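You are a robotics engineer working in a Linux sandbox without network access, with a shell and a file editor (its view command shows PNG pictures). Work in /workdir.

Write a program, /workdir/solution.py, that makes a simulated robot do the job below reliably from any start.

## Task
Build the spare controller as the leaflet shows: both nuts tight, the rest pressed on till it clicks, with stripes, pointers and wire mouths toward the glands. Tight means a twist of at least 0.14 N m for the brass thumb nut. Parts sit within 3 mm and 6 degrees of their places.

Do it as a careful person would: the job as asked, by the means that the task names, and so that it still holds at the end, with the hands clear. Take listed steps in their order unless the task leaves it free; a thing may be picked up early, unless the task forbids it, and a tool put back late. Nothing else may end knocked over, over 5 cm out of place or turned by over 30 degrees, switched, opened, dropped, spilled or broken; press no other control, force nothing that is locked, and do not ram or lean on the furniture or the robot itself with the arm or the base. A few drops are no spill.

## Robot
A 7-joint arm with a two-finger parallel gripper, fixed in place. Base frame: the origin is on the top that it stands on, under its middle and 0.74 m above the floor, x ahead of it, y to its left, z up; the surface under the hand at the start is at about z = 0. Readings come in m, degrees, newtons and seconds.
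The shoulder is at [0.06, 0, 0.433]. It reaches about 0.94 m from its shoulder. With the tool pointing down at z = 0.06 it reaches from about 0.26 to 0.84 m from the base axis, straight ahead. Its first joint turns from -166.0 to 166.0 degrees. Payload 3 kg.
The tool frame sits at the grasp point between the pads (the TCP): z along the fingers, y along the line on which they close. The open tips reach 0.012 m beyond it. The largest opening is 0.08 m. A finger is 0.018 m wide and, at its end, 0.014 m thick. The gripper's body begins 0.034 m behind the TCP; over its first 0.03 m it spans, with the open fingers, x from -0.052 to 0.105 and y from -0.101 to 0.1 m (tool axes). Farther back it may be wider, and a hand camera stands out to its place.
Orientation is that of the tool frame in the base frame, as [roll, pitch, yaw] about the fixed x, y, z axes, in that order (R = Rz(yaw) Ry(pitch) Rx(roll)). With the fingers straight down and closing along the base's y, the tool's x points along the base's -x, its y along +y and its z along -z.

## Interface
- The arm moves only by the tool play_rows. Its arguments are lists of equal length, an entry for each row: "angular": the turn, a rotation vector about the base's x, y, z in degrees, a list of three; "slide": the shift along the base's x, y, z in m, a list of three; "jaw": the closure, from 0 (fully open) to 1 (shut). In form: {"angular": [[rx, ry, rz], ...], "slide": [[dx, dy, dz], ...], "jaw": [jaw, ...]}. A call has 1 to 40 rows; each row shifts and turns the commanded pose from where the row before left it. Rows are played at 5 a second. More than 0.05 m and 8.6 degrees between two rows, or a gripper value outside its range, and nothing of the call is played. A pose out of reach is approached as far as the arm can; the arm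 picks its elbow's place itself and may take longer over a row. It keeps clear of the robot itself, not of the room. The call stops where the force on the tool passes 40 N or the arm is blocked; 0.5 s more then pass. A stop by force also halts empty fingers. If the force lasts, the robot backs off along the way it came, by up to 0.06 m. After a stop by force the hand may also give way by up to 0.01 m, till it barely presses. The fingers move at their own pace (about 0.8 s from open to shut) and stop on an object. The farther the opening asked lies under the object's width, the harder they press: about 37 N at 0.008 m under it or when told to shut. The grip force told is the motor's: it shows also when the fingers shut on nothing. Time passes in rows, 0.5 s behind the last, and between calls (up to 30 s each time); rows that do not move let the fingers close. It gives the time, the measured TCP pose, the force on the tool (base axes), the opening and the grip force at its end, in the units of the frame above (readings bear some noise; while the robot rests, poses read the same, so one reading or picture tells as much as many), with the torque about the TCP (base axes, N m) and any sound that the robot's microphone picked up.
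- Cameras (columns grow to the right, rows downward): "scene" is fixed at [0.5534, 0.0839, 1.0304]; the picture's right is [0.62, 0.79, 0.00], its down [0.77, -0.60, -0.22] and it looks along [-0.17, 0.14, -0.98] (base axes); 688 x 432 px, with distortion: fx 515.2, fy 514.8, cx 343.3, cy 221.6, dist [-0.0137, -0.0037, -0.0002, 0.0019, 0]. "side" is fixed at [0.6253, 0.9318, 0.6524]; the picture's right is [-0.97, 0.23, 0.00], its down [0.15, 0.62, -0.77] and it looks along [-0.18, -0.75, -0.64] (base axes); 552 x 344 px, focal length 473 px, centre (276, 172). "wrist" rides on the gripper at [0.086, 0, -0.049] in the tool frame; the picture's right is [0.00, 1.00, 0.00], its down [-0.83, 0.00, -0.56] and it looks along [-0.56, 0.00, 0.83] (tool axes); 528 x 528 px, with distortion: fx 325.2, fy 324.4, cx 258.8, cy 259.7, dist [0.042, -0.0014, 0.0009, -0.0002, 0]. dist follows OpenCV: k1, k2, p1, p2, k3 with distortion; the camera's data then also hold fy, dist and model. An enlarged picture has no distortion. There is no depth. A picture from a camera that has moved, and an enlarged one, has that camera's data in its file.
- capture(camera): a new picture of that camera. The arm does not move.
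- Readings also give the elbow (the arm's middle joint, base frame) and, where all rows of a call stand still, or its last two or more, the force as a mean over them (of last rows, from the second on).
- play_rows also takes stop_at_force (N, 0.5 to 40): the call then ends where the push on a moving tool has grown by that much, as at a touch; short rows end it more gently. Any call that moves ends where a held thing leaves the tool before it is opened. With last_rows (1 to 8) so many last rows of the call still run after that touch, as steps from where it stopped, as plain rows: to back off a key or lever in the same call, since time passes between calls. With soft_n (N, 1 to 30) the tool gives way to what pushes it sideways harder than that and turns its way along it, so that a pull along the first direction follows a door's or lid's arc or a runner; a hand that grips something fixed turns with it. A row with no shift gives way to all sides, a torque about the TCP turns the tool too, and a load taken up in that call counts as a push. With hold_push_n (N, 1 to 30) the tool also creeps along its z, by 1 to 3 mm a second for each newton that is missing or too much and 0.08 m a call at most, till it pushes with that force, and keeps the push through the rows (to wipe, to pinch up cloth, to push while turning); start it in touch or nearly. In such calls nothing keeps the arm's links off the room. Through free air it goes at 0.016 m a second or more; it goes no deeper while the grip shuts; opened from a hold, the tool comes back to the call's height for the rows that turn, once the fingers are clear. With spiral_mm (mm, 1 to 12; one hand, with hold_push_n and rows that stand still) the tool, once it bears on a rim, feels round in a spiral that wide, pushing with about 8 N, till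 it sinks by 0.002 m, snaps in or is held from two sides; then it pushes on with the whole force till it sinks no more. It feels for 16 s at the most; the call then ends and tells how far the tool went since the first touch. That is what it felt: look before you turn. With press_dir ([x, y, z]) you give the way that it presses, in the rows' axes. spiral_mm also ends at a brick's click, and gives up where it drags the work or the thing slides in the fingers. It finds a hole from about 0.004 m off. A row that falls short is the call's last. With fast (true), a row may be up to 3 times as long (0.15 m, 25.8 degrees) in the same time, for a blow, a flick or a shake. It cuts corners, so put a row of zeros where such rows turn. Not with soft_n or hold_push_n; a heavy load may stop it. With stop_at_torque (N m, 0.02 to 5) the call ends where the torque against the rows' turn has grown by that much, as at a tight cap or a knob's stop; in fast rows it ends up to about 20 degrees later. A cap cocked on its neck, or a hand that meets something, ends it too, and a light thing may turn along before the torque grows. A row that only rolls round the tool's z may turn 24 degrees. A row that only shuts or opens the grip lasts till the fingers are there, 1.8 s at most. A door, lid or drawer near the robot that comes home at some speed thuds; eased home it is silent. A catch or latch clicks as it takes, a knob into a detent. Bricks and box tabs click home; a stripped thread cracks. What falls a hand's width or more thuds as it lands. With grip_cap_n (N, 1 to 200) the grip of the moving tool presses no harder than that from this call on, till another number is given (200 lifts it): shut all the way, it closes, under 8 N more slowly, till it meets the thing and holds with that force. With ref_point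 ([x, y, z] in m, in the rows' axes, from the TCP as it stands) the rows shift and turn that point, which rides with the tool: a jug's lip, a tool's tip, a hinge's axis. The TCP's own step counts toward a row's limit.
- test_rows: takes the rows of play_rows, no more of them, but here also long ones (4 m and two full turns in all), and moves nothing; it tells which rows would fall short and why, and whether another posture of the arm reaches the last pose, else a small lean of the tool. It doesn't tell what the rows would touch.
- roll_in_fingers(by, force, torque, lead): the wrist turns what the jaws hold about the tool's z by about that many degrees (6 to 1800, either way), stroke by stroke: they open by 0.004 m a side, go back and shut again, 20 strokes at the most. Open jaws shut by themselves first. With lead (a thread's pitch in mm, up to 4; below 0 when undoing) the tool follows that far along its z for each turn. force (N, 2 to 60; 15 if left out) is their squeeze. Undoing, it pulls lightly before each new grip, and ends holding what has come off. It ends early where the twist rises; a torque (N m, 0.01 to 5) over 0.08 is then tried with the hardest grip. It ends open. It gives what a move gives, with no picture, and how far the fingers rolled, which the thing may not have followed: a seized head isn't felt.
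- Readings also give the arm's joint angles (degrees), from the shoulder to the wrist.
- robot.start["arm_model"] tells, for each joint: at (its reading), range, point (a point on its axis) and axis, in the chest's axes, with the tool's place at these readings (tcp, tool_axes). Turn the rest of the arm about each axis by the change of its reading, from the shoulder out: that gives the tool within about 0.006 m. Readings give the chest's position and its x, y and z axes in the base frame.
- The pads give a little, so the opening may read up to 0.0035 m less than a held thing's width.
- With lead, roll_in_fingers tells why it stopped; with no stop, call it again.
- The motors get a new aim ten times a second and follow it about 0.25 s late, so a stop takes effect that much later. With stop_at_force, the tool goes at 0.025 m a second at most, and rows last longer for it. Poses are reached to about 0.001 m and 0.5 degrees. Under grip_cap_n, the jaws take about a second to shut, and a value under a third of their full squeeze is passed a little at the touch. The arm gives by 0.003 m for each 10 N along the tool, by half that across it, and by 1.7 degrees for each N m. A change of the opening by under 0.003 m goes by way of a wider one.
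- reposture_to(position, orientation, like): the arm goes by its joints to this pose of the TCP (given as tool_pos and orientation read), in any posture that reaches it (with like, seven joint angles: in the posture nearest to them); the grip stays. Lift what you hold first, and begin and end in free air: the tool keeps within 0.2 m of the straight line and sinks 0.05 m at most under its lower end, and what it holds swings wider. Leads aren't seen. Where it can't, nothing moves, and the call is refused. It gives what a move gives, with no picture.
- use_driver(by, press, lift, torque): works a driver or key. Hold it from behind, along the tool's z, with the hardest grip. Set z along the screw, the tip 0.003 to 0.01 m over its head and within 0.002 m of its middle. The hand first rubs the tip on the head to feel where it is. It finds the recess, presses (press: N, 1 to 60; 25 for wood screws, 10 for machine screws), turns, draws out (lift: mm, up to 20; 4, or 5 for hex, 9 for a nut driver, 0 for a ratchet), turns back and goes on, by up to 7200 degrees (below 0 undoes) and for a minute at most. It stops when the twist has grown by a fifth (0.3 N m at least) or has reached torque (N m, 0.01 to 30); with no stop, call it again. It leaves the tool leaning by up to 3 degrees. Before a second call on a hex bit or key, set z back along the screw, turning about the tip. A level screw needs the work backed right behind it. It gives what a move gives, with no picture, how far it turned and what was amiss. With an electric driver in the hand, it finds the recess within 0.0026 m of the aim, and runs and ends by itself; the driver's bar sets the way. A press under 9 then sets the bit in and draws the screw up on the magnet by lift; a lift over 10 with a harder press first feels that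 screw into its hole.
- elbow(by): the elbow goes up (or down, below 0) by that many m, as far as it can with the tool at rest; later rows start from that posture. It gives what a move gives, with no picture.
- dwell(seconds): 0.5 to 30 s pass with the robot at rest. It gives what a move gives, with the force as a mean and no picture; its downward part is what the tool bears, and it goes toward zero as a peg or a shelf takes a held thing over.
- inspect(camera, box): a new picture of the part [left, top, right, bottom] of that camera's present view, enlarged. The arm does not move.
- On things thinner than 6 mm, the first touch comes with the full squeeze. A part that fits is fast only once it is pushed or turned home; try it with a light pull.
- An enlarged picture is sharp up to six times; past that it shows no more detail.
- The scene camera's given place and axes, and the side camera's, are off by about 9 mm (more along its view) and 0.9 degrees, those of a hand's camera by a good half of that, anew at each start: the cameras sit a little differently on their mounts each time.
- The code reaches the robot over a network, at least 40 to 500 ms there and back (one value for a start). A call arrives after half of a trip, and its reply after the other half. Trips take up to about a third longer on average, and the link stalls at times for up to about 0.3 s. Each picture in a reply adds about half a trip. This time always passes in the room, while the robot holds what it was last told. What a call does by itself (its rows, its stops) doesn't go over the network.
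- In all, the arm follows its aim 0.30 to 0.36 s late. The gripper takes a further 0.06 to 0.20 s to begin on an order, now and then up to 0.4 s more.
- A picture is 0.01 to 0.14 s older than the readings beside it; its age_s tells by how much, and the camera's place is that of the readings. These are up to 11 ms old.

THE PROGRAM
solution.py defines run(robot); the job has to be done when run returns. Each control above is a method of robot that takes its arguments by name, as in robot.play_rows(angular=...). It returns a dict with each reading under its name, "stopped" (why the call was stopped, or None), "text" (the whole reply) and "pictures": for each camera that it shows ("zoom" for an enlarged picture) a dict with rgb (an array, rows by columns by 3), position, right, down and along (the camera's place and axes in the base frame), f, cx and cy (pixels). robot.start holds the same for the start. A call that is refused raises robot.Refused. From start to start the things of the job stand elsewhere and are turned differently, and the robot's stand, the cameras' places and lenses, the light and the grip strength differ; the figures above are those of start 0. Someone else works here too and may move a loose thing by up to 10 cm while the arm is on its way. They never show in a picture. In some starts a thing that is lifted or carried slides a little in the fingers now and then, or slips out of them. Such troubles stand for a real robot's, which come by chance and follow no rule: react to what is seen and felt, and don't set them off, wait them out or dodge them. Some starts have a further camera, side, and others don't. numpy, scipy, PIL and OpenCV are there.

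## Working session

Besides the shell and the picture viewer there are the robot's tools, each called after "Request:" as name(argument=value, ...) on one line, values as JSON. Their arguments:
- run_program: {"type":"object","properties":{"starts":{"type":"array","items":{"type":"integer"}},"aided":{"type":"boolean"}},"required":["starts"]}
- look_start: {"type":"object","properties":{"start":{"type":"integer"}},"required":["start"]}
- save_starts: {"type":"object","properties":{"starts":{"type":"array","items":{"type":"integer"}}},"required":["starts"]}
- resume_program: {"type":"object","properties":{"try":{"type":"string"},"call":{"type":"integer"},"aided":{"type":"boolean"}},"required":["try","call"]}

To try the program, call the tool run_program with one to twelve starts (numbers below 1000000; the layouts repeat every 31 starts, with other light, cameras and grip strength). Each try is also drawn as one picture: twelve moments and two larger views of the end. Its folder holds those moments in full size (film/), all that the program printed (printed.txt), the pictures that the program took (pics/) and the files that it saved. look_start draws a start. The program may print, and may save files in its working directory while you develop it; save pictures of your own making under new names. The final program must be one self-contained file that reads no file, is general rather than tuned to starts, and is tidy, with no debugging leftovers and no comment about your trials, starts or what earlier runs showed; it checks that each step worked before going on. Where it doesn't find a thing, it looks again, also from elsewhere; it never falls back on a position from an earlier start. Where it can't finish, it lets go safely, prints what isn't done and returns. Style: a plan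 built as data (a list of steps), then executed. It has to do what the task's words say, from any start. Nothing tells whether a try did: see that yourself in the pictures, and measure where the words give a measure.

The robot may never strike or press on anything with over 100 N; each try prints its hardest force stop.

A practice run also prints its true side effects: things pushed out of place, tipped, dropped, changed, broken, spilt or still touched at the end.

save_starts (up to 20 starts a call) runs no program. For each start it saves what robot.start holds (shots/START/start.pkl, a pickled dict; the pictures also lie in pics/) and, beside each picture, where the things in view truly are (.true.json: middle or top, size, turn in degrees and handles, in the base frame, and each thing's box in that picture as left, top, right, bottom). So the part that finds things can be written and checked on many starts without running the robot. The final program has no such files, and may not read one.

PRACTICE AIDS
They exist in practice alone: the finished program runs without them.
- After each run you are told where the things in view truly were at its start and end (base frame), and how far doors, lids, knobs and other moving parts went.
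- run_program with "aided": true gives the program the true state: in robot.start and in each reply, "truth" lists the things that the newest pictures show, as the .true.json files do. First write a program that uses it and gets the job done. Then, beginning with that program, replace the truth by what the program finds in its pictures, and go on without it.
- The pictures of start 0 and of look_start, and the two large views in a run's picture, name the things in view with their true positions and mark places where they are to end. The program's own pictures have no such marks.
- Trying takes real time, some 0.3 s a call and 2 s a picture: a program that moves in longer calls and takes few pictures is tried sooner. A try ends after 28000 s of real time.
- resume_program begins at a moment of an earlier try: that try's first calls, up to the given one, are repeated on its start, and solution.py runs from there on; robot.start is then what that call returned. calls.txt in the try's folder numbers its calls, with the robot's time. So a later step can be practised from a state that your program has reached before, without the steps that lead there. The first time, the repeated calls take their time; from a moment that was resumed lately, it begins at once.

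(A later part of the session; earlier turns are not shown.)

```bash
cd /workdir; cat src/10*.py src/11*.py dev/hook.py
```

```text
# ---------------------------------------------------------------- handling

class Fitter:
    """Takes things up, turns them and puts them in their places."""

    LIGHT, FIRM = 4, 200  # limits of the grip: one that lets a part swivel, and none
    PRESS = 24  # the force with which a part is pressed home
    TIGHT = 0.2  # the twist for a nut, in N m

    def __init__(self, robot):
        self.arm = Arm(robot)
        self.scene = Scene(self.arm)
        self.planner = Planner(self.scene)
        self.whim = 0.0

    def come_down(self, tool, short):
        """From above, stop that far short of a pose and get exactly over it."""
        if self.arm.feel(above(tool, short), 5, 4) > 3:
            raise Trouble("something is under the hand")
        self.arm.settle(above(tool, short))

    def pick(self, grasp):
        arm, thing, hold = self.arm, grasp.thing, grasp.hold
        self.scene.go(above(thing.pose @ inverse(hold.pose)))
        arm.grip(hold.width + 2 * grasp.spare)
        if not self.scene.confirm(thing):
            self.scene.things.remove(thing)
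            raise Trouble(f"the {thing.kind.name} isn't where it was", thing.centre)
        tool = thing.pose @ inverse(hold.pose)
        self.come_down(tool, 30)
        if arm.feel(tool, 4, 2) > 3:
            raise Trouble(f"the fingers don't get round the {thing.kind.name}")
        if arm.reply["stopped"]:
            arm.rise(0.8)
        arm.grip(0, self.LIGHT if grasp.swivel else self.FIRM)
        if not -4 < arm.opening - hold.width < 2.5:
            arm.grip(max(arm.opening, hold.width) + 2 * grasp.spare)
            raise Trouble(f"the fingers didn't close on the {thing.kind.name} as planned")
        self.scene.things.remove(thing)
        arm.load = Hold(thing.kind, shift(apply(inverse(arm.pose), tool[:3, 3]) * (1, 0, 1)) @ hold.pose)
        arm.rise(12, step=4)
        arm.rise(HOVER - 12, step=12)

    def examine(self):
        """Bring the hold up to date; tell whether it was about as expected."""
        expected = self.arm.load
        pose, support = self.scene.measure_hold()
        if support > 0.12:
            self.arm.load = Hold(expected.kind, pose)
        distance, turned = gap(expected.pose, self.arm.load.pose)
        return distance < 2 and turned < 5

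    def swivel(self):
        """Turn the loosely held part upright by stroking its pins against the case's wall."""
        arm, path = self.arm, self.planner.swivel_path(self.arm.load)
        if path is not None:
            self.scene.go(above(path[0]))
            self.come_down(path[0], 0)
            arm.glide(*path[1:], step=5, bend=5, stop_at_force=10)
            arm.load = arm.load.swivelled(arm.load.lean)
            arm.rise(HOVER, step=12)

    def let_go(self, spare):
        """Open the fingers by that much on each side and lift the hand; the load is then a thing on its own."""
        arm, hold, self.arm.load = self.arm, self.arm.load, None
        thing = self.scene.add(hold.kind, arm.pose @ hold.pose)
        arm.grip(hold.width + 2 * spare)
        arm.rise(24, step=4)
        arm.rise(HOVER - 24, step=12)
        return thing

    def restudy(self, thing):
        """Look at a thing that was just let go of."""
        if thing.kind in FLAT_THINGS:
            return self.scene.study_flat(thing)
        self.scene.things.remove(thing)
        if not self.scene.study(thing.centre, thing.kind.paint):
            raise Trouble(f"the {thing.kind.name} isn't where it was put", thing.centre)

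    def set_down(self):
        """Put the load on a clear piece of the table."""
        tool = self.planner.resting_place(self.arm.load)
        self.scene.go(above(tool))
        self.arm.feel(above(tool, 8), 4, 4)
        if not self.arm.reply["stopped"]:
            self.arm.feel(above(tool, -6), 2.5, 1)
        self.restudy(self.let_go(5))

    def enter(self, seat, within):
        """Lower the load into or onto its seat, feeling for the way in; tell whether it got that near."""
        arm, hold = self.arm, self.arm.load
        tool = seat @ inverse(hold.pose)
        self.come_down(tool, hold.kind.entry + 3)
        if arm.feel(above(tool, -1), 4, 1) > within:
            arm.play(arm.STILL.repeat(3, 0), hold_push_n=10, spiral_mm=4, press_dir=[0, 0, -1])
            arm.aim = arm.pose
        return arm.pose[2, 3] - tool[2, 3] < within

    def unload(self):
        """Take the pressure off what the hand bears on."""
        for _ in range(3):
            force = np.asarray(self.arm.reply["contact_force"])
            if np.linalg.norm(force) > 3:
                self.arm.glide(shift(force / 3.2) @ self.arm.aim, step=3, rest=2)

    def park(self):
        """Stand the load in its holder, to take it up again another way."""
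        kind = self.arm.load.kind
        holder = self.scene.of(HOLDERS[kind][0])[0]
        self.scene.study_flat(holder)
        sockets = self.planner.sockets(kind)
        socket = sockets[self.planner.seatings(self.arm.load, sockets, self.scene.terrain()).argmin()]
        self.scene.go(above(socket @ inverse(self.arm.load.pose)))
        self.examine()
        if not self.enter(socket, kind.entry - 3):
            raise Trouble(f"the {kind.name} doesn't go into its holder", holder.centre)
        self.unload()
        self.restudy(self.let_go(4))

    def bring(self, seats):
        """Take the load over the best of these seats and return that seat, or else park it or set it down."""
        for _ in range(4):
            costs = self.planner.choices(self.arm.load, seats)
            least = [cost.min(initial=np.inf) for cost in costs]
            if min(least) < least[0] or not len(seats):
                break
            seat = seats[costs[0].argmin()]
            self.scene.go(above(seat @ inverse(self.arm.load.pose)))
            if self.examine():
                return seat
        self.park() if least[1] < least[2] else self.set_down()
        return None

    def fetch(self, things, seats):
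        """Take up the handiest of these things, and bring it over a seat if it can go straight there."""
        grasp = min((self.planner.grasp_for(thing, seats, self.whim) for thing in things), key=lambda grasp: grasp.cost)
        if grasp.cost == np.inf:
            raise Trouble(f"the fingers have no room at the {grasp.thing.kind.name}")
        self.pick(grasp)
        for _ in range(2 * grasp.swivel):
            if self.arm.load.swivels:
                self.swivel()
                self.examine()
        self.arm.grip(0, self.FIRM)
        return self.bring(seats)

    def insert(self, kind, seats, within):
        """Get a loose thing of that kind that near to one of the seats, and return the seat."""
        for _ in range(4):
            if not self.scene.loose(kind):
                raise Trouble(f"no {kind.name} is to be seen")
            seat = self.fetch(self.scene.loose(kind), ways_round(kind, seats))
            for _ in range(3 * (seat is not None)):
                if self.enter(seat, within):
                    return seat
                self.arm.glide(above(seat @ inverse(self.arm.load.pose)), step=6)
                self.examine()
            if self.arm.load:
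                raise Trouble(f"the {kind.name} doesn't go into its place")
        raise Trouble(f"no way was found to hold the {kind.name} over its place")

    def press_with_tips(self, part, seat):
        """Press a part home with the shut fingers."""
        arm, top = self.arm, apply(seat, Z * (part.kind.size[2] + TIP))
        tools = np.array([shift(top) @ pointing_down(side) for side in range(0, 360, 15)])
        terrain = self.scene.terrain(part)
        tool = tools[self.planner.strain(tools, sunk(terrain, tools, 0, 1) + sunk(terrain, tools, 0, 4) / 10).argmin()]
        self.scene.go(above(tool))
        arm.grip(0, self.FIRM)
        self.come_down(tool, part.kind.entry + 6)
        arm.feel(above(tool, -15), self.PRESS, 1)
        arm.glide(above(tool), step=6)

    def sits(self, thing, seat, count=2):
        """Whether new views show a thing in its seat."""
        shape, others = thing.kind.shape, self.scene.around(thing.centre, but=thing)
        views = self.scene.look(apply(seat, shape.middle), count, 250, 2 * shape.radius + 30, slant=40)
        pose, support = fit_edges(shape, seat, views, (3, 2, 1.3, 0.9), (2, 2, 3, 2, 2, 5), others=others)
        seen = support.mean() > 0.15 and likeness(shape, pose, views, others)[thing.kind.paint] > 0.3
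        thing.pose = pose
        return seen and gap(pose, seat)[0] < 2 and unlikeness(thing.kind, pose, seat) < 5

    def screw(self, seat):
        """Run down the nut that sits on its stud; tell whether it got tight."""
        arm = self.arm
        tools = np.array([seat @ shift(0, 0, 26) @ pointing_down(side) for side in range(0, 360, 30)])
        joints, strains = arm.kinematics.solve(tools)
        tool = tools[(strains + np.abs(joints[:, 6] - arm.joints[6]) / 100).argmin()]
        self.scene.go(above(tool))
        arm.grip(30)
        self.come_down(tool, 0)
        for _ in range(5):
            text = arm.note(arm.robot.roll_in_fingers(by=720, lead=1.0, torque=self.TIGHT))["stopped"]
            if text:
                break
        arm.aim = arm.pose
        arm.grip(34)
        arm.rise(HOVER, step=8)
        return "torque asked for" in (text or "")


# ---------------------------------------------------------------- the job

class Job(Fitter):
    """The steps of the leaflet. Each either ends with its work checked or raises Trouble."""

    ATTEMPTS = 6

    def take_stock(self):
        self.scene.take_stock()

    def clear_site(self):
        """Take away the parts that lie in the case or on the board."""
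        for _ in range(8):
            sites = [(thing.kind.shape, inverse(thing.pose)) for thing in self.scene.of(CASE, BOARD)]
            lying = [part for part in self.scene.loose(*PARTS) for shape, back in sites
                     if shape.distance(apply(back, [part.centre]) * (1, 1, 0) + Z * (shape.low[2] + 1 + 4 * (shape is CASE.shape)))[0] < 0]
            if not lying:
                return
            self.fetch(lying, ways_round(lying[0].kind, []))
        raise Trouble("the case doesn't get empty")

    def set_board(self):
        seat = self.scene.case.pose @ shift(0, 0, POST)
        self.clear_site()
        for board in self.scene.loose(BOARD):
            self.scene.study_flat(board)
        self.insert(BOARD, [seat], 3)
        self.unload()
        board = self.let_go(5)
        if not self.sits(board, seat, 4):
            raise Trouble("the board doesn't lie on its posts")
        board.loose = False

    def seats(self, kind, places):
        """The seats at these places on the board that are still free."""
        seats = [self.scene.of(BOARD)[0].pose @ shift(place) for place in places]
        fixed = [part for part in self.scene.of(kind) if not part.loose]
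        return [seat for seat in seats if all(gap(seat, part.pose)[0] > 8 for part in fixed)]

    def fasten(self, kind, *places):
        while self.seats(kind, places):
            seat = self.insert(kind, self.seats(kind, places), 7)
            self.unload()
            nut = self.let_go(4)
            if not (self.screw(seat) and self.sits(nut, seat)):
                raise Trouble("the nut isn't tight on the board")
            nut.loose = False

    def press_on(self, kind, *places):
        while self.seats(kind, places):
            self.arm.sounds = ""
            seat = self.insert(kind, self.seats(kind, places), kind.entry - 2)
            self.arm.feel(above(seat @ inverse(self.arm.load.pose), -15), self.PRESS, 1)
            self.unload()
            part = self.let_go(2.2)
            if not self.arm.sounds:
                self.press_with_tips(part, seat)
            if not self.sits(part, seat):
                raise Trouble(f"the {kind.name} doesn't sit in its place")
            part.loose = False

    def recover(self, trouble):
        """Get the hand free and empty, and look again at what lies where."""
        arm = self.arm
        place = trouble.args[1] if len(trouble.args) > 1 else arm.pose[:3, 3]
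        if arm.load and arm.opening < arm.load.width - 4.5:
            arm.load = None
        if arm.load:
            self.set_down()
        if self.scene.case:
            self.scene.search(place)

    def perform(self, step):
        """Do a step, recovering from what goes wrong; return the last trouble if it can't be done."""
        trouble = None
        for attempt in range(self.ATTEMPTS):
            self.whim = 0.7 * attempt
            try:
                if trouble:
                    self.recover(trouble)
                step.action(self, *step.arguments)
                return None
            except Trouble as new:
                trouble = new
                print(f"{step.title}: {trouble.args[0]}")
        return trouble

    def withdraw(self):
        """Leave the hand empty and high above the table."""
        try:
            if self.arm.load:
                self.set_down()
            self.scene.go(turn(Z * heading(self.arm.pose[:3, 3])) @ shift(430, 0, 330) @ pointing_down(180))
        except Trouble as trouble:
            print(trouble.args[0])


def step(title, action, *arguments):
    return SimpleNamespace(title=title, action=action, arguments=arguments)


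PLAN = [  # places are in the board's frame
    step("find the things", Job.take_stock),
    step("board onto the studs", Job.set_board),
    step("both nuts tight", Job.fasten, NUT, *((x, y, 2) for x, y in STUDS)),
    step("both capacitors", Job.press_on, CAPACITOR, (-36, 33, SOCKET), (-4, 33, SOCKET)),
    step("relay", Job.press_on, RELAY, (-52, -2, SOCKET)),
    step("fuse", Job.press_on, FUSE, (38, 0, SOCKET)),
    step("two-way plug", Job.press_on, PLUGS[2], (-50, -36, SOCKET)),
    step("three-way plug", Job.press_on, PLUGS[3], (-12, -36, SOCKET)),
    step("four-way plug", Job.press_on, PLUGS[4], (32, -36, SOCKET)),
    step("both knobs", Job.press_on, KNOB, (34, 34, 10.5), (66, 34, 10.5)),
]


def run(robot):
    job = Job(robot)
    for number, step in enumerate(PLAN):
        if job.perform(step):
            print("Not done:", "; ".join(left.title for left in PLAN[number:]))
            break
    else:
        print("The controller is built.")
    job.withdraw()


# ======== development only
import pickle,time,os,traceback,resource
np.set_printoptions(precision=2,suppress=True,linewidth=200)
LOG=[]; TRUTH={}; STATES={}; FULL=[]; RESUME=None; ONLY=None; GOON=False
NAMES={'capacitor':'capac','relay':'relay','fuse':'blade fuse','2-way plug':'two-way','3-way plug':'three-way','4-way plug':'four-way','knob':'control knob','thumb nut':'thumb nut','circuit board':'circuit b','short holder':'short parts','long holder':'long parts'}
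KINDS={k.name:k for k in (CASE,BOARD,SHORT_HOLDER,LONG_HOLDER,LEAFLET,PLATE,*PARTS)}
BORING=('t','tool_pos','orientation','contact_force','ft_torque','gripper_width','grasp_force','joint angles','elbow','chest position','chest axes','stops so far',"joints allow a turn about the tool's z of")
class Spy:
    def __init__(s,r): s.r=r; s.start=r.start; s.Refused=r.Refused; s.n=0; s.truth=[]; s.t=0; s.tag=''
    def __getattr__(s,name):
        f=getattr(s.r,name)
        def call(**k):
            s.n+=1; r=f(**k); s.t=r.get('t',s.t)
            if name in('capture','inspect'):
                s.truth=r.get('truth') or []
                for t in s.truth:
                    if 'centre' in t: TRUTH[t['name'],tuple(np.round(t['centre'],2))]=t
                p=dict(list(r['pictures'].values())[0]); p['rgb']=cv2.imencode('.png',p['rgb'])[1]; L=JOB.arm.load
                LOG.append(dict(n=s.n,pic=p,tool=pose_of(r) if 'tool_pos' in r else None,truth=s.truth,w=r.get('gripper_width'),load=L and (L.kind.name,L.pose),tag='/'.join(STACK),things=[(t.kind.name,t.pose) for t in JOB.scene.things]))
            else:
                o={a:b for a,b in k.items() if a not in('slide','angular','jaw')}
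                FULL.append(f"{s.n} {s.t:.0f} {'/'.join(STACK[-3:])} {name if name!='play_rows' else len(k['jaw'])} {o or ''} {np.round(pose_of(r)[:3,3],1)} F{r['contact_force']} w{r['gripper_width']*1000:.1f} "+' | '.join(l for l in r['text'].split('\n') if l.split(':')[0] not in BORING))
            return r
        return call
def say(*a): print(f'[{SPY.n} {SPY.t:.0f}]',*a,flush=True); FULL.append('>> '+' '.join(map(str,a)))
def note(*a): FULL.append('>> '+' '.join(map(str,a)))
def versus(kind,pose):
    T=[t for t in SPY.truth if NAMES.get(kind.name,'??') in t['name'] and 'centre' in t]
    if not T: return ''
    c=apply(pose,kind.shape.middle); t=min(T,key=lambda t:np.linalg.norm(np.array(t['centre'])*1000-c))
    dy=(heading(pose[:3,0])-t['yaw']+180)%360-180; dy=0 if not kind.alike else (dy+90)%180-90 if kind.alike==180 else dy
    return f"err {(c-np.array(t['centre'])*1000).round(1)} yaw {dy:.0f} tilt {angle(pose[:3,2],Z):.0f}/{t['tilt']}"
STACK=[]
def wrap(owner,name,after=None,stack=False):
    f=owner[name] if isinstance(owner,dict) else getattr(owner,name)
    def g(*a,**k):
        if stack: STACK.append(name)
        try: r=f(*a,**k)
        finally:
            if stack: STACK.pop()
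        if after: after(r,*a,**k)
        return r
    if isinstance(owner,dict): owner[name]=g
    else: setattr(owner,name,g)
def dump():
    scene=JOB.scene
    pickle.dump(dict(log=LOG,truth=list(TRUTH.values()),nominal=scene.arm.mount,mount=scene.mount,wood=scene.wood,things=STATES[min(STATES)]['things'] if STATES else [(t.kind.name,t.pose,t.loose) for t in scene.things],start={k:v for k,v in SPY.start.items() if k!='pictures'}),open('log.pkl','wb'))
    pickle.dump(STATES,open('states.pkl','wb')); open('full.txt','w').write('\n'.join(FULL)+'\n')
def keep(title):
    S=JOB.scene; B=S.bench
    if B: STATES[SPY.n]=dict(title=title,things=[(t.kind.name,t.pose,t.loose) for t in S.things],mount=S.mount,nominal=JOB.arm.mount,wood=S.wood,heights=np.uint16(B.heights[::5,::5]),bare=np.packbits(B.bare),top=np.packbits(B.top),aim=JOB.arm.aim,jaw=JOB.arm.jaw,start=START)
def restore(st):
    S=JOB.scene; S.things=[]
    for n,p,l in st['things']: S.add(KINDS[n],p).loose=l
    S.case=S.of(CASE)[0]; S.mount=st['mount']; JOB.arm.mount=st['nominal']; S.wood=st['wood']; JOB.arm.jaw=st['jaw']
    B=S.bench=Bench.__new__(Bench); rows,columns=np.indices(np.array(Terrain.CELLS)//5); B.places=np.dstack([columns+.5,rows+.5,0*rows])*5+np.r_[Terrain.CORNER,0]
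    B.heights=cv2.resize(np.float32(st['heights']),Terrain.CELLS[::-1],interpolation=cv2.INTER_NEAREST); B.bare,B.top=(np.unpackbits(st[k]).reshape(rows.shape)>0 for k in('bare','top'))
for n in 'come_down pick examine swivel let_go restudy set_down enter unload park press_with_tips sits screw recover'.split(): wrap(Job,n,stack=True)
for n in 'go study study_flat confirm survey'.split(): wrap(Scene,n,stack=True)
wrap(Arm,'settle',lambda r,s,g,**k: note('settled',twist_between(g,s.pose).round(2)),True)
wrap(globals(),'calibrate',lambda r,p,v,n: note('calibrate',round(r[2],3),twist_between(n,r[1]).round(1),round(heading(r[0][:3,0]),1)))
wrap(globals(),'find_flat',lambda r,k,*a: note('flat',k.name,round(r[1],2),r[0] is not None and versus(k,r[0])))
LAST={}
wrap(globals(),'likeness',lambda r,*a: LAST.__setitem__('like',r))
wrap(globals(),'fit_edges',lambda r,*a,**k: LAST.__setitem__('fit',r))
wrap(Scene,'study',lambda r,s,place,paint: (note if r else say)('study',paint,place.round(),r and (r.kind.name,versus(r.kind,r.pose),round(LAST['like'][paint],2))))
def conf(f):
    def g(s,t):
        p=t.pose; r=f(s,t); (note if r else say)('confirm',t.kind.name,r,twist_between(p,LAST['fit'][0]).round(1),round(LAST['fit'][1].mean(),2),round(LAST['like'][t.kind.paint],2),versus(t.kind,t.pose)); return r
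    return g
Scene.confirm=conf(Scene.confirm)
wrap(globals(),'fit_hold',lambda r,k,p,*a: note('hold',k.name,'moved',twist_between(p@shift(k.centre),r[0]@shift(k.centre)).round(1),round(r[1],2),versus(k,JOB.arm.pose@r[0])))
wrap(Job,'sits',lambda r,s,t,seat,*a: (note if r else say)('sits',t.kind.name,r,twist_between(seat,t.pose).round(1),round(LAST['fit'][1].mean(),2),round(LAST['like'][t.kind.paint],2),versus(t.kind,t.pose),s.arm.sounds))
wrap(Job,'enter',lambda r,s,seat,w: (note if r else say)('enter',s.arm.load.kind.name,r,twist_between(seat@inverse(s.arm.load.pose),s.arm.pose).round(1)))
def gf(r,s,t,*a): note('grasp',t.kind.name,t.centre.round(),round(r.cost,1),r.cost<np.inf and f"lean {r.hold.lean:.0f} w {r.hold.width:.0f} bite {r.hold.bite:.1f} spare {r.spare} swivel {r.swivel}")
wrap(Planner,'grasp_for',gf)
def perf(f):
    def g(s,st):
        global RESUME
        if RESUME:
            if st.title!=RESUME['title']: return None
            restore(RESUME); RESUME=None
        if ONLY and ONLY[0]<=0: return None
        if ONLY: ONLY[0]-=1
        keep(st.title); note('STEP',st.title); r=f(s,st); dump()
        if r and GOON and s.scene.case:
            say('GIVEN UP',st.title)
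            try: s.recover(r)
            except Trouble as t: say(t)
            return None
        return r
    return g
Job.perform=perf(Job.perform)
_init=Job.__init__
def init(s,robot):
    global JOB; JOB=s; _init(s,robot)
Job.__init__=init
_run=run
def run(robot):
    global SPY,START
    SPY=Spy(robot); START={k:v for k,v in robot.start.items() if k!='pictures'}; t0=time.time(); c0=time.process_time()
    if RESUME:
        START=RESUME['start']; SPY.start={**robot.start,'arm_model':START['arm_model'],'chest position':START['chest position'],'pictures':{'wrist':START['lens']}}
    else: START['lens']={**robot.start['pictures']['wrist'],'rgb':np.zeros((528,528,0))}
    try: _run(SPY)
    except Exception: traceback.print_exc(); print(traceback.format_exc()[-900:])
    finally: dump(); say('end',len(LOG),'pictures',round(time.time()-t0),'s real',round(time.process_time()-c0),'s cpu',resource.getrusage(0).ru_maxrss//1000,'MB')
```

```bash
cd /workdir; cat src/07*.py
```

```text
# ---------------------------------------------------------------- colours and the search for poses

# How each paint looks beside the table's wood, in logarithms of (red / green, green / blue, lightness):
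# the two ends of its range, its spread in hue and in lightness, and its share of a picture.
PAINTS = {
    "wood": ((0.025, 0.045, 0.1), (-0.03, -0.06, -0.3), 0.022, 0.2, 0.6),
    "paper": ((-0.03, -0.04, 0.1), (-0.06, -0.08, 0.1), 0.02, 0.3, 0.06),
    "pale": ((-0.14, -0.12, 0.2), (-0.125, -0.125, -0.2), 0.02, 0.2, 0.12),
    "grey": ((-0.09, -0.18, 0.1), (-0.085, -0.16, -0.15), 0.02, 0.2, 0.04),
    "black": ((-0.09, -0.15, -0.9), (-0.08, -0.15, -0.45), 0.03, 0.15, 0.01),
    "white": ((-0.085, -0.14, 0.4), (-0.085, -0.14, 0.8), 0.03, 0.2, 0.005),
    "steel": ((-0.09, -0.14, 0.4), (-0.02, -0.04, -0.05), 0.04, 0.25, 0.005),
    "blue": ((-0.45, -0.42, -0.55), (-0.19, -0.26, -0.25), 0.04, 0.4, 0.03),
    "green": ((-0.62, 0.19, 0.0), (-0.28, 0.0, 0.0), 0.04, 0.45, 0.005),
    "yellow": ((0.02, 1.0, 0.2), (-0.03, 0.4, 0.2), 0.05, 0.45, 0.003),
    "brass": ((0.14, 0.5, 0.0), (0.1, 0.22, 0.0), 0.04, 0.45, 0.003),
    "orange": ((0.43, 0.53, 0.0), (0.27, 0.1, 0.0), 0.04, 0.45, 0.003),
}
CHANNEL = {paint: channel for channel, paint in enumerate([*PAINTS, "not wood", "any", "shown"])}
TONE_LOW, TONE_STEP, TONE_COUNTS = np.array([-0.9, -0.7, -1.6]), np.array([0.01, 0.0125, 0.1]), (160, 180, 30)
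ODDS = 50  # log odds are kept as whole numbers, that many to the unit


def tones(rgb):
    red, green, blue = np.moveaxis(np.log(rgb + np.float32(4)), -1, 0)
    return np.stack([red - green, green - blue, (red + green + blue) / 3], -1)


def wood_hue(views):
    """The commonest warm hue in these views."""
    hues = np.concatenate([tones(view.blurred(2))[view.usable > 0][::7, :2] for view in views])
    warm = hues[hues.sum(1) > np.percentile(hues.sum(1), 55)]
    hue = np.median(warm, 0)
    for _ in range(5):
        hue = hues[np.linalg.norm(hues - hue, axis=1) < 0.05].mean(0)
    return hue


@functools.cache
def odds_table():
    """For each step of tone, the log odds of each channel."""
    table = np.zeros((*TONE_COUNTS, len(CHANNEL)), np.int8)
    for sheet, red in zip(table, range(TONE_COUNTS[0])):
        tone, densities = np.dstack([np.full(TONE_COUNTS[1:], red), *np.indices(TONE_COUNTS[1:])]) * TONE_STEP + TONE_LOW, []
        for one, other, hue_spread, light_spread, _ in PAINTS.values():
            spread = np.array([hue_spread, hue_spread, light_spread])
            off, span = (tone - one) / spread, np.subtract(other, one) / spread
            off -= np.clip(off @ span / (span @ span), 0, 1)[..., None] * span
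            volume = 15.7 * spread.prod() * (1 + np.linalg.norm(span) / 2.5)
            densities.append((1 + (off ** 2).sum(2) / 12) ** -7.5 / volume)
        overall = np.dstack(densities) @ [paint[-1] for paint in PAINTS.values()] + 0.02
        odds = np.minimum(np.log(np.dstack(densities) / overall[..., None] + 0.1), 2.3)
        sheet[:] = np.round(ODDS * np.dstack([odds, np.minimum(-0.7 - odds[..., 0], 1.2), 0 * overall, overall > 0]))
    return table


def judge_paints(view, wood, scale):
    """Give each pixel the log odds of each paint; scale is the pixels for each mm of what is looked at."""
    image = view.blurred(0.7)
    tone = tones(image)
    on_board = (tone[..., 0] < wood[0] - 0.17) & (tone[..., 1] < wood[1] - 0.21)  # which is darker than the wood
    coarse = cv2.resize(40 * (tone[..., 2] + np.float32(0.6) * on_board), None, fx=0.25 / scale, fy=0.25 / scale, interpolation=cv2.INTER_AREA)
    around = cv2.medianBlur(np.pad(coarse.astype(np.uint8), 8, "reflect"), 17)[8:-8, 8:-8].astype(np.float32)
    tone[..., 2] -= cv2.resize(around, tuple(view.size)) / 40
    steps = np.clip((tone - np.r_[wood, 0] - TONE_LOW) / TONE_STEP + 0.5, 0, np.subtract(TONE_COUNTS, 1)).astype(int)
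    odds = odds_table()[steps[..., 0], steps[..., 1], steps[..., 2]]
    glare = (image > 247).any(2)
    odds[glare, :len(PAINTS)] = np.maximum(odds[glare, :len(PAINTS)], 0)
    odds[glare, CHANNEL["black"]], odds[glare, CHANNEL["not wood"]] = -ODDS, 0
    odds[view.usable == 0] = 0
    view.paint_odds, view.range = odds, view.focus / scale


def paint_scores(skin, poses, views, others=()):
    """How well the views' colours bear out a shape at each pose, for each of its samples.

    What the others (placed shapes) hide from a view doesn't count."""
    poses = np.asarray(poses)
    scores = np.zeros((len(poses), len(skin.points)), np.float32)
    points = np.float32(np.c_[skin.points, np.ones(len(skin.points))].T)
    for view in views:
        eyes = np.einsum("nji,nj->ni", poses[:, :3, :3], view.eye - poses[:, :3, 3])
        facing = np.maximum(0, np.float32(unit(eyes - skin.points.mean(0))) @ skin.normals.T)
        for (shape, place), n in itertools.product(others, range(len(poses))):
            back, front = inverse(place), np.flatnonzero(facing[n])
            lifted = apply(back @ poses[n], skin.points[front] + 0.2 * skin.normals[front])
            facing[n, front] *= ~shape.hides(lifted, apply(back, view.eye))
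        cameras = np.float32(view.lens @ (inverse(view.pose) @ poses)[:, :3]).transpose(1, 0, 2)
        across, down, depth = (cameras.reshape(-1, 4) @ points).reshape(3, len(poses), -1)
        near = 1 / np.maximum(depth, 1)
        columns, rows = (np.clip(one * near + 0.5, 0, int(most) - 1).astype(np.int32) for one, most in zip((across, down), view.size))
        odds = view.paint_odds.take((rows * int(view.size[0]) + columns) * len(CHANNEL) + skin.channels)
        scores += facing * np.minimum(np.float32(view.range) * near, 1.3) ** 2 * odds
    return scores * (skin.area / ODDS / max(1, len(views)))


@functools.cache
def painted_skin(shape, count):
    """About that many samples on a shape's faces, each with its paint's channel."""
    area = len(shape.skin(3.0).points) * 9.0 / count
    skin = shape.skin(float(np.sqrt(area)))
    return SimpleNamespace(points=skin.points.astype(np.float32), normals=skin.normals.astype(np.float32),
                           channels=np.int32([CHANNEL[paint] for paint in skin.paints]), area=area)


def likeness(shape, pose, views, others=()):
    """For each paint of a placed shape, its mean log odds over what the views show of it."""
    skin, others = painted_skin(shape, 3000), [(shape, pose), *others]
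    plain = SimpleNamespace(**{**vars(skin), "channels": np.full_like(skin.channels, CHANNEL["shown"])})
    scores, shown = (np.bincount(skin.channels, paint_scores(one, [pose], views, others)[0], len(CHANNEL)) for one in (skin, plain))
    return dict(zip(CHANNEL, scores / (shown + 10)))


def jiggled(poses, middle, twists):
    """Each pose shifted, and turned about the shape's middle, by its twist."""
    moved = poses.copy()
    moved[:, :3, :3] = Rotation.from_rotvec(twists[:, 3:], degrees=True).as_matrix() @ poses[:, :3, :3]
    moved[:, :3, 3] += twists[:, :3] + (poses[:, :3, :3] - moved[:, :3, :3]) @ middle
    return moved


def climb(shape, poses, views, spread, keep, count=400, rounds=10, tries=12):
    """Move the best of these poses to where the colours bear them out most; best first."""
    skin, chance = painted_skin(shape, count), np.random.default_rng(0)
    scores = paint_scores(skin, poses, views).sum(1)
    for kept, size in zip(np.geomspace(*keep, rounds).round().astype(int), np.geomspace(1, 0.2, rounds)):
        best = np.argsort(-scores)[:kept]
        poses, scores = poses[best], scores[best]
        twists = chance.normal(size=(len(poses), tries, 6)) * spread * size
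        twists[:, 0] = 0
        moved = jiggled(poses.repeat(tries, 0), shape.middle, twists.reshape(-1, 6))
        results = paint_scores(skin, moved, views).sum(1).reshape(-1, tries)
        poses, scores = moved[results.argmax(1) + tries * np.arange(len(poses))], results.max(1)
    best = np.argsort(-scores)
    return poses[best], scores[best]


def peaks(views, paint, middle, reach, levels, width, least):
    """Places within reach of the middle where the views agree on a patch of that paint; best first."""
    step = width / 4
    corner, cells = np.asarray(middle[:2]) - reach, int(2 * reach / step) + 1
    sums = np.zeros((len(levels), cells, cells, 2), np.float32)
    for view in views:
        box = (2 * round(0.35 * width * view.focus / view.range) + 1,) * 2
        odds = cv2.blur(cv2.blur(np.maximum(view.paint_odds[..., CHANNEL[paint]] / np.float32(ODDS), -1), box), box)
        image = np.dstack([odds * view.usable, view.usable]).astype(np.float32)
        for total, level in zip(sums, levels):
            grid = view.lens @ view.pose[:3, :3].T @ np.c_[X * step, Y * step, np.r_[corner, level] - view.eye]
            total += cv2.warpPerspective(image, grid, (cells, cells), flags=cv2.INTER_LINEAR | cv2.WARP_INVERSE_MAP)
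    strengths = (sums[..., 0] - 0.5) / (sums[..., 1] + 0.5)
    strength = cv2.GaussianBlur(strengths.max(0), (0, 0), 0.7)
    rows, columns = np.nonzero((strength == cv2.dilate(strength, np.ones((7, 7)))) & (strength > least))
    found = [(strength[r, c], np.r_[corner + (c * step, r * step), levels[strengths[:, r, c].argmax()]])
             for r, c in zip(rows, columns)]
    return sorted(found, key=lambda peak: -peak[0])


@functools.cache
def with_surround(kind):
    """A flat thing's shape on a patch of bare table."""
    shape = kind.shape
    patches = [oblong(*shape.middle[:2], *(shape.high - shape.low)[:2] + wider) for wider in (24, 0)]
    return Shape(shape.solids + [mark(patches[0], 0.1, "wood"), mark(patches[1], 0.12, "any")])


LEVEL = np.array([1, 1, 0, 0, 0, 1])  # the ways in which a thing can move on the table


def find_flat(kind, views, places):
    """The best pose, flat on the table near one of these places, and its edges' support."""
    shape, middle, guesses, fits = with_surround(kind), kind.centre * (1, 1, 0), [], []
    for place in places:
        showing = sorted((view for view in views if view.shows(place)), key=lambda view: -view.scale(place))[:6]
        poses = np.array([flat(*place[:2], yaw) @ shift(-middle) for yaw in range(0, 360, 15)])
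        poses, scores = climb(shape, poses, showing, 14 * LEVEL, (12, 1), 700)
        guesses.append((scores[0], poses[0], showing))
    for _, guess, showing in sorted(guesses, key=lambda guess: -guess[0]):
        if len(fits) < 4 and all(gap(guess, pose)[0] > 30 for pose, _ in fits):
            ways = []
            for pose in (guess, guess @ shift(middle) @ turn(Z * 180) @ shift(-middle)):
                pose = climb(shape, pose[None], showing, 5 * LEVEL, (1, 1), 2500, 8, 20)[0][0]
                pose, support = fit_edges(kind.shape, pose, showing, (5, 3, 2, 1.5), 5 * LEVEL + 1e-3)
                paints = likeness(kind.shape, pose, showing)
                ways.append((sum(paints.values()) + 10 * support.mean(), pose, support.mean() * (paints[kind.paint] > 0)))
            fits.append(max(ways, key=lambda way: way[0])[1:])
    return max(fits, key=lambda fit: fit[1], default=(None, 0.0))


def find_leaflet(views, case):
    """The pose of the leaflet that stands behind the case."""
    around = [mark(oblong(0, 20, 480, 100), 0.1, "wood"), mark(oblong(0, 40, 422, 80), 0.12, "any")]
    poses = np.array([case @ flat(x, y, yaw) for x in range(-100, 161, 40) for y in range(110, 221, 15) for yaw in (-8, 0, 8)])
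    pose = climb(Shape(LEAFLET.shape.solids + around), poses, views, np.array([8, 8, 0, 0, 0, 2]), (12, 2), 2500)[0][0]
    fits = [fit_edges(LEAFLET.shape, pose @ shift(x, 0, 0), views, (10, 6, 3), 10 * LEVEL + 1e-3) for x in (-28, -14, 0, 14, 28)]
    return max(fits, key=lambda fit: fit[1].mean())[0]


def calibrate(pose, views, nominal):
    """The case's pose and the camera's mount that make these views of the case agree."""
    corners, spread = CASE_BLOCK.corners, np.array([5, 5, 5, 0, 0, 1])
    seen = [apply(climb(CASE_BLOCK, pose[None], [view], spread, (1, 1), 5000, 16, 24)[0][0], corners) for view in views]
    wanted = [(view.project(points), view.shows(points) / view.scale(pose[:3, 3])) for view, points in zip(views, seen)]

    def misses(twists):
        for view in views:
            view.pose = view.tool @ nudged(nominal, twists[6:])
        points = apply(nudged(pose, twists[:6] * LEVEL), corners)
        errors = [(view.project(points) - pixels) * weights[:, None] for view, (pixels, weights) in zip(views, wanted)]
        return np.r_[np.ravel(errors), twists / np.r_[[20] * 6, 2, 2, 2, 0.2, 0.2, 0.2]]

    twists = least_squares(misses, np.zeros(12), loss="soft_l1").x
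    misses(twists)
    pose, mount = nudged(pose, twists[:6] * LEVEL), nudged(nominal, twists[6:])
    return fit_mount(CASE.shape, pose, views, mount, nominal, (2.2, 1.8, 1.4, 1, 0.7), 10 * LEVEL + 1e-3)


CUBE_TURNS = np.array([turn(rotvec) for rotvec in Rotation.create_group("O").as_rotvec(degrees=True)])
ROUND_TURNS = np.array([turn(X * flip) @ turn(Z * spin) for flip in (0, 180) for spin in range(0, 360, 5)])
FACE_TURNS = np.array([turn(Z * yaw) @ cube for yaw in range(0, 90, 15) for cube in CUBE_TURNS])
ANY_TURNS = np.array([turn(rotvec) for rotvec in Rotation.random(500, 0).as_rotvec(degrees=True)])


def unlikeness(kind, a, b):
    """The least angle between two poses of a part, allowing for its symmetry."""
    if not kind.alike:
        return angle(a[:3, 2], b[:3, 2])
    return min(gap(a @ turn(Z * spin), b)[1] for spin in range(0, 360, kind.alike))


def distinct(kind, poses, count, apart=25):
    chosen = []
    for pose in poses:
        if len(chosen) < count and all(unlikeness(kind, pose, other) > apart for other in chosen):
            chosen.append(pose)
    return chosen


def guess_part(kind, views, place, ground):
    """Poses near a place that the colours bear out, resting on the ground or any way up, and the best score."""
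    shape, spread = kind.shape, np.array([2.5, 2.5, 2.5, 14, 14, 14])
    resting = shift(place) @ FACE_TURNS @ shift(-kind.centre)
    resting[:, 2, 3] += ground - carried(resting, shape.corners)[..., 2].min(1)
    resting, scores = climb(shape, resting, views, spread * LEVEL, (70, 12), 300, 9, 8)
    free = np.r_[resting, shift(place) @ ANY_TURNS @ shift(-kind.centre)]
    free, more = climb(shape, free, views, spread, (80, 6), 300, 14, 10)
    return distinct(kind, resting, 3), distinct(kind, free, 2), max(scores[0], more[0])


def settled(kind, pose):
    """The pose set exactly on a face or flank if it nearly lies so, and the ways it may then still move."""
    up = pose[2, :3]
    rests = [Z, -Z, unit(up * (1, 1, 0))] if kind.is_round else [*np.eye(3), *-np.eye(3)]
    rest = max(rests, key=lambda rest: rest @ up)
    if angle(rest, up) > 7:
        return None, None
    by = unit(np.cross(pose[:3, :3] @ rest, Z)) * angle(rest, up)
    rolls = kind.is_round and rest[2] == 0
    return jiggled(pose[None], kind.centre, np.r_[0, 0, 0, by][None])[0], (1, 1, 1, 10 if rolls else 1e-3, 1e-3, 10)


def judge_part(kind, views, pose, others, ground):
    """A part's pose refined on its edges, with how well it fits."""
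    shape = kind.shape
    fits = [(*fit_edges(shape, pose, views, (2, 1.3, 0.9), (2, 2, 2, 10, 10, 10), others=others), 1.0)]
    rest, spread = settled(kind, fits[0][0])
    if rest is not None and abs(apply(rest, shape.corners)[:, 2].min() - ground) < 2.5:
        axes = turn(Z * heading(rest[:3, 2]))[:3, :3]
        fits.append((*fit_edges(shape, rest, views, (1.3, 0.9), spread, axes, others), 1.3))
    pose, support, trust = max(fits, key=lambda fit: fit[1].mean() * fit[2])
    trust *= 0.6 if apply(pose, shape.corners)[:, 2].min() < ground - 3 else 1
    colour = paint_scores(painted_skin(shape, 5000), [pose], views, [(shape, pose), *others]).sum()
    worth = colour * np.sqrt(max(0.0, (support - 0.12).sum()) * shape.spacing / len(views) * trust)
    return SimpleNamespace(kind=kind, pose=pose, support=support.mean(), colour=colour, worth=worth)


def find_part(kinds, views, place, others, ground):
    """The best fits of parts of these kinds near a place; best first."""
    guesses, fits = {kind: guess_part(kind, views, place, ground) for kind in kinds}, []
    for kind, (resting, free, score) in guesses.items():
        if score > max(0, 0.8 * max(guess[2] for guess in guesses.values())):
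            first = [judge_part(kind, views, pose, others, ground) for pose in distinct(kind, resting + free, 5, 8)]
            best = max(first, key=lambda fit: fit.worth).pose
            turned = best @ shift(kind.centre) @ (ROUND_TURNS if kind.is_round else CUBE_TURNS) @ shift(-kind.centre)
            jitter = np.array([0.3, 0.3, 0.3, 1, 1, 1]) * (1 if kind.is_round else 3)
            turned = climb(kind.shape, turned, views, jitter, (24, 12), 2500, 3, 6)[0]
            fits += first + [judge_part(kind, views, pose, others, ground)
                             for pose in distinct(kind, [best, *turned], 4, 12)[1:]]
    for best in sorted(fits, key=lambda fit: -fit.worth)[:1]:
        longer = [(kind, (kind.size[0] - best.kind.size[0]) / 2) for kind in kinds if kind.size[1:] == best.kind.size[1:]]
        fits += [judge_part(kind, views, best.pose @ shift(side * by, 0, 0), others, ground)
                 for kind, by in longer if by for side in (-1, 1)]
    return sorted(fits, key=lambda fit: -fit.worth)


def find_stripe(pose, view):
    """A capacitor's pose spun to where a view shows the stripe on its top, if it shows it plainly."""
    spins = np.arange(0, 360, 2)
    rings = np.array([ring(Z * 33.9, diameter, len(spins)) for diameter in (19.4, 20.2, 21)])
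    light = np.log(sample(view.blurred(0.7), view.project(apply(pose, rings))).mean(2).min(0) + 4)
    light = np.clip(light - np.median(light), 0, 0.4)
    window = (np.abs(spins - 180) < 26) - 0.5 * (np.abs(spins - 180) < 52)
    contrasts = np.array([np.roll(window, k - len(spins) // 2) @ light for k in range(len(spins))]) / 13
    best = (contrasts - 0.015 * np.sin(np.radians(spins))).argmax()
    return pose @ turn(Z * (spins[best] + 90)) if contrasts[best] > 0.06 else pose


def fit_seated(kind, seat, views, others):
    """A thing's pose at a seat, spun as its marks show, and its edges' support."""
    spins = np.array([seat @ turn(Z * spin) for spin in range(0, kind.alike or 1, 10 if kind.is_round else 180)])
    fits, skin = [], painted_skin(kind.shape, 5000)
    pose = fit_edges(kind.shape, seat, views, (3, 2), (2, 2, 3, 2, 2, 1), others=others)[0]
    scores = paint_scores(skin, pose @ inverse(seat) @ spins, views, others).sum(1)
    for best in sorted({0, scores.argmax()}):
        fits.append(fit_edges(kind.shape, pose @ inverse(seat) @ spins[best], views, (2, 1.3, 0.9), (2, 2, 3, 3, 3, 5), others=others))
    pose, support = fits[-1] if fits[-1][1].mean() > 1.02 * fits[0][1].mean() else fits[0]
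    return pose, support.mean()


def fit_hold(kind, guesses, view, fingers):
    """A held thing's pose in the tool's frame, found from these guesses, and its edges' support."""
    shape, fits = kind.shape, []
    moved = climb(shape, guesses.repeat(4, 0), [view], np.array([4, 0, 4, 0, 8, 0]), (24, 6), 2500)[0]
    for guess in [*distinct(kind, moved, 3, 10), *guesses]:
        axes = np.c_[np.cross(Y, guess[:3, 2]), Y, guess[:3, 2]]
        spread = (3, 0.2, 3, 0.3, 6, 2 if kind.is_round and kind.alike else 0.3)
        fits.append(fit_edges(shape, guess, [view], (2.5, 1.6, 1.0, 0.6), spread, axes, fingers))
    pose, support = max(fits, key=lambda fit: (fit[1] - 0.15).sum())
    return pose, support.mean()
```

```bash
cd /workdir; cat res; cat dev/show; cat dev/st; cat dev/st.py; cat dev/e.py; cat dev/g1.py; cat dev/pic.py; ls runs; ls runs/024_start0 | head -30; ls runs/024_start0/pics | head -20
```

```text
#!/usr/bin/env python3
# res RUN [title-prefix [steps]] : list states or build solution.py to resume at one
import sys,glob,pickle,subprocess,base64,zlib
d=glob.glob(f'/workdir/runs/{sys.argv[1]}*')[0]; S=pickle.load(open(d+'/states.pkl','rb'))
if len(sys.argv)<3: print({n:s['title'] for n,s in S.items()}); sys.exit()
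n=[n for n,s in S.items() if s['title'].startswith(sys.argv[2])][0]
open('/tmp/res.py','w').write(f"import base64,zlib\nRESUME=pickle.loads(zlib.decompress(base64.b64decode({base64.b64encode(zlib.compress(pickle.dumps(S[n])))!r})))\n"+(f"ONLY=[{sys.argv[3]}]\n" if len(sys.argv)>3 else ''))
subprocess.run(['./mk','dev/hook.py','/tmp/res.py']+sys.argv[4:],cwd='/workdir'); print('resume',d.split('/')[-1],'call',n)
#!/bin/sh
# show RUN from to : condensed log
awk -v a=$2 -v b=$3 '{ if ($1 ~ /^[0-9]+$/) n=$1; if (n>=a && n<=b) print }' runs/$1*/full.txt | grep -v -e ' [a-z_/]*go [0-9e]' -e '/settle ' | sed -e 's/the force on the tool changed by as much as was asked; the commanded pose now lies on the row.s line, as far along as the tool got/F/' -e "s/{'stop_at_force': /{s/" -e "s/{'grip_cap_n': /{g/" -e 's/mean force/mf/' -e 's/np.float64//' -e "s/{'hold_push_n': \([0-9]*\), 'spiral_mm': \([0-9.]*\), 'press_dir': [^}]*}/{SPIRAL \1 \2}/" -e 's/the tool went since the first touch/went/' | cut -c1-240
#!/bin/sh
# st RUN step-title-regex : condensed log of a step
sed -n "/STEP $2/,/STEP [a-z]/p" runs/$1*/full.txt > runs/zz/full.txt
dev/show zz 0 99999 | grep -v -e 'settled' -e 'pick/come_down' -e 'study .*None' -e ' pick [0-9]*  ' -e ' unload ' -e 'pick 1 {g200}.* w[0-9.]* mf.*xx' | sed -e 's/ mf: \[[^]]*\]//' -e 's/stopped in row . *: it sank and bears.*/SANK/' -e "s/roll_in_fingers {[^}]*}/ROLL/" -e 's/  */ /g'
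import pickle,sys,numpy as np
np.set_printoptions(precision=2,suppress=True,linewidth=200)
S=sum((pickle.load(open(f'/tmp/stats{a}.pkl','rb')) for a in sys.argv[1:]),[])
for k in sorted({s[0] for s in S}):
    A=np.array([s[1:] for s in S if s[0]==k]); print(k[:5],np.median(A[:,:3],0),'yaw',np.abs(A[:,3]).mean().round(1),'sup',np.percentile(A[:,5],[0,50]),'col',np.percentile(A[:,6],[0,50]).round(),'2nd',np.percentile(A[:,7],[50,100]))
import sys; sys.path.insert(0,'/workdir/dev')
from tools import *
use(globals())
import time
KINDS={k.name:k for k in (CASE,BOARD,SHORT_HOLDER,LONG_HOLDER,LEAFLET,PLATE,*PARTS)}
NAMES={'capacitor':'capac','relay':'relay','fuse':'blade fuse','2-way plug':'two-way','3-way plug':'three-way','4-way plug':'four-way','knob':'control knob','thumb nut':'thumb nut','circuit board':'circuit b','short holder':'short parts','long holder':'long parts'}
def grid(ims,n,s):
    ims=[cv2.resize(i,(s,s),interpolation=cv2.INTER_AREA) for i in ims]; ims+=[ims[0]*0]*(-len(ims)%n)
    return np.vstack([np.hstack(ims[i:i+n]) for i in range(0,len(ims),n)])
def view_of(D,i,fringe=4.):
    l=D['log'][i]; p=dict(l['pic']); p['rgb']=cv2.imdecode(p['rgb'],1); v=View(p,camera_pose(p)@inverse(D['nominal']),D['mount'])
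    for s in (0,180): v.usable[v.covered(FINGER.solids,v.tool@turn(Z*s)@shift(0,(l['w'] if l['w'] is not None else .08)*500,0),fringe*v.focus/100)]=0
    return v
class FakeArm:
    def __init__(s,D): s.kinematics=Kinematics(D['start']); s.mount=D['nominal']; s.load=None; s.joints=np.array(D['start']['joint angles']); s.pose=pose_of(D['start'])
def scene_of(D,wide=True):
    S=Scene(FakeArm(D)); S.mount=D['mount']; S.wood=D['wood']; S.things=[Thing(KINDS[t[0]],t[1]) for t in D['things']]; S.case=S.of(CASE)[0]
    if wide:
        S.wide=[view_of(D,i) for i in range(20)]
        for i,v in enumerate(S.wide): judge_paints(v,S.wood,v.focus/(480 if i<8 else 400 if i<16 else 280))
        fixed=[t for t in S.things if t.kind not in PARTS]; S.claim(S.wide,fixed); S.bench=Bench(S.wide,fixed)
    return S
def truths(D,kind): return [np.array(t['centre'])*1000 for t in D['truth'] if NAMES[kind.name] in t['name']]
from e import *
import resource
SEATS={CAPACITOR:[(-36,33,10),(-4,33,10)],RELAY:[(-52,-2,10)],FUSE:[(38,0,10)],PLUGS[2]:[(-50,-36,10)],PLUGS[3]:[(-12,-36,10)],PLUGS[4]:[(32,-36,10)],KNOB:[(34,34,10.5),(66,34,10.5)],NUT:[(-72,36,2),(72,-14,2)]}
LIM=float(os.environ.get('LIM',6))
def show(g,t0,extra=''):
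    t=g.thing; s=f"{t.kind.name:13} r{np.hypot(*t.centre[:2]):4.0f} z{t.centre[2]:3.0f} t{angle(t.pose[:3,2],Z):3.0f} cost {g.cost:5.1f}"
    if g.cost<np.inf:
        T=t.pose@inverse(g.hold.pose); s+=f" lean{g.hold.lean:4.0f} tilt{angle(-T[:3,2],Z):3.0f} w{g.hold.width:3.0f} bite{g.hold.bite:4.1f} gap{g.spare} {'ROUGH' if g.hold.rough else ''}"
    return s+f" {extra} {time.time()-t0:.1f}s"
def play(S,P,t,seats):
    for k in range(4):
        W=ways_round(t.kind,seats); t0=time.time(); g=P.grasp_for(t,W); ex=''
        if g.cost==np.inf: print(show(g,t0,'!!!!!!')); return False
        S.things.remove(t); h=g.hold; c=P.choices(h,W); L=[x.min(initial=np.inf) for x in c]; way=np.argmin(L)
        if way==3:
            p=P.swivel_path(h); ex+='!!!!!nopath ' if p is None else f"swivel at {apply(inverse(S.case.pose),p[-1][:3,3]).round()[:2]} t{angle(-p[0][:3,2],Z):.0f} "; h=h.swivelled(h.lean); c=P.choices(h,W); way=np.argmin([x.min(initial=np.inf) for x in c[:3]])
        ex+=['seat','PARK','TABLE'][way]; s=show(g,t0,ex)
        if g.cost>LIM or way or '!' in s: print(s)
        t.pose=W[c[0].argmin()] if way==0 else P.sockets(t.kind)[c[1].argmin()] if way==1 else P.resting_place(h)@h.pose; S.things.append(t)
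        if way==2: t.pose=settled(t.kind,t.pose)[0] if settled(t.kind,t.pose)[0] is not None else t.pose
        if way==0: seats.pop(c[0].argmin()*len(seats)//c[0].size)
        if way==0 or not len(W): return True
    print('!!!! loop'); return False
if __name__=='__main__':
  for r in sys.argv[1:]:
    D=load(r); S=scene_of(D); P=Planner(S); print('==',r); T0=time.time()
    for t in S.of(*PARTS): S.bench.forget(t.centre,t.kind.shape.radius+12)
    for t in S.of(*PARTS):
        c=apply(inverse(S.case.pose),t.centre)
        if abs(c[0])<96 and abs(c[1])<65: play(S,P,t,[])
    B=S.case.pose@shift(0,0,16)
    for kind,seats in [(BOARD,[(0,0,0)]),(NUT,SEATS[NUT])]+[(k,v) for k,v in SEATS.items() if k is not NUT]:
        seats=[B@shift(s) for s in seats]
        for t in S.of(kind)[:len(seats)]:
            if not play(S,P,t,seats): t.pose=seats.pop()
    print(f'{time.time()-T0:.0f} s')
  print(resource.getrusage(0).ru_maxrss//1000,'MB',len(FINGER_POINTS),len(PALM_POINTS))
# pic.py RUN:n,n,... RUN:n ...  -> /tmp/p.png ; overlays the believed load / things
from e import *
ims=[]; plain='-p' in sys.argv; size=int(os.environ.get('S',400)); cols=int(os.environ.get('C',4))
for a in [a for a in sys.argv[1:] if ':' in a]:
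    r,ns=a.split(':'); D=load(r)
    for n in ns.split(','):
        lo,hi=(n.split('-')*2)[:2]
        for i,l in enumerate(D['log']):
            if int(lo)<=l['n']<=int(hi):
                v=view_of(D,i); items=[]
                if not plain:
                    if l['load'] and 'examine' in l['tag']: items=[(KINDS[l['load'][0]].shape,v.tool@l['load'][1])]
                    else: items=[(KINDS[k].shape,p) for k,p in l['things'] if KINDS[k] in PARTS and v.shows(p[:3,3])]
                im=draw(v,items); im=cv2.resize(im,(size,size),interpolation=cv2.INTER_AREA); cv2.putText(im,f"{r[-3:]} {l['n']} {l['tag'][-20:]}",(3,14),0,.5,(0,255,255),1); ims.append(im)
cv2.imwrite('/tmp/p.png',grid(ims,cols,size))
003_start11
004_start50
005_start0
006_start0
007_start0
008_start0
009_start0
010_start0
011_start0
012_start0
013_start0
014_start0
015_start0
016_start0
017_start31
017_start32
017_start33
017_start34
018_start62
018_start63
019_start64
019_start65
019_start66
019_start67
019_start68
019_start69
019_start70
019_start71
019_start72
019_start73
020_start74
020_start75
021_start75
021_start76
021_start77
021_start78
021_start79
021_start80
021_start81
021_start82
021_start83
021_start84
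021_start85
021_start86
022_start0
023_start0
024_start0
024_start32
024_start33
024_start34
025_start0
025_start33
zz
calls.txt
film
film.png
full.txt
log.pkl
pics
printed.txt
solution.py
states.pkl
000_scene.json
000_scene.png
000_side.json
000_side.png
000_wrist.json
000_wrist.png
002_wrist.json
002_wrist.png
005_wrist.json
005_wrist.png
007_wrist.json
007_wrist.png
010_wrist.json
010_wrist.png
013_wrist.json
013_wrist.png
015_wrist.json
015_wrist.png
019_wrist.json
019_wrist.png
```

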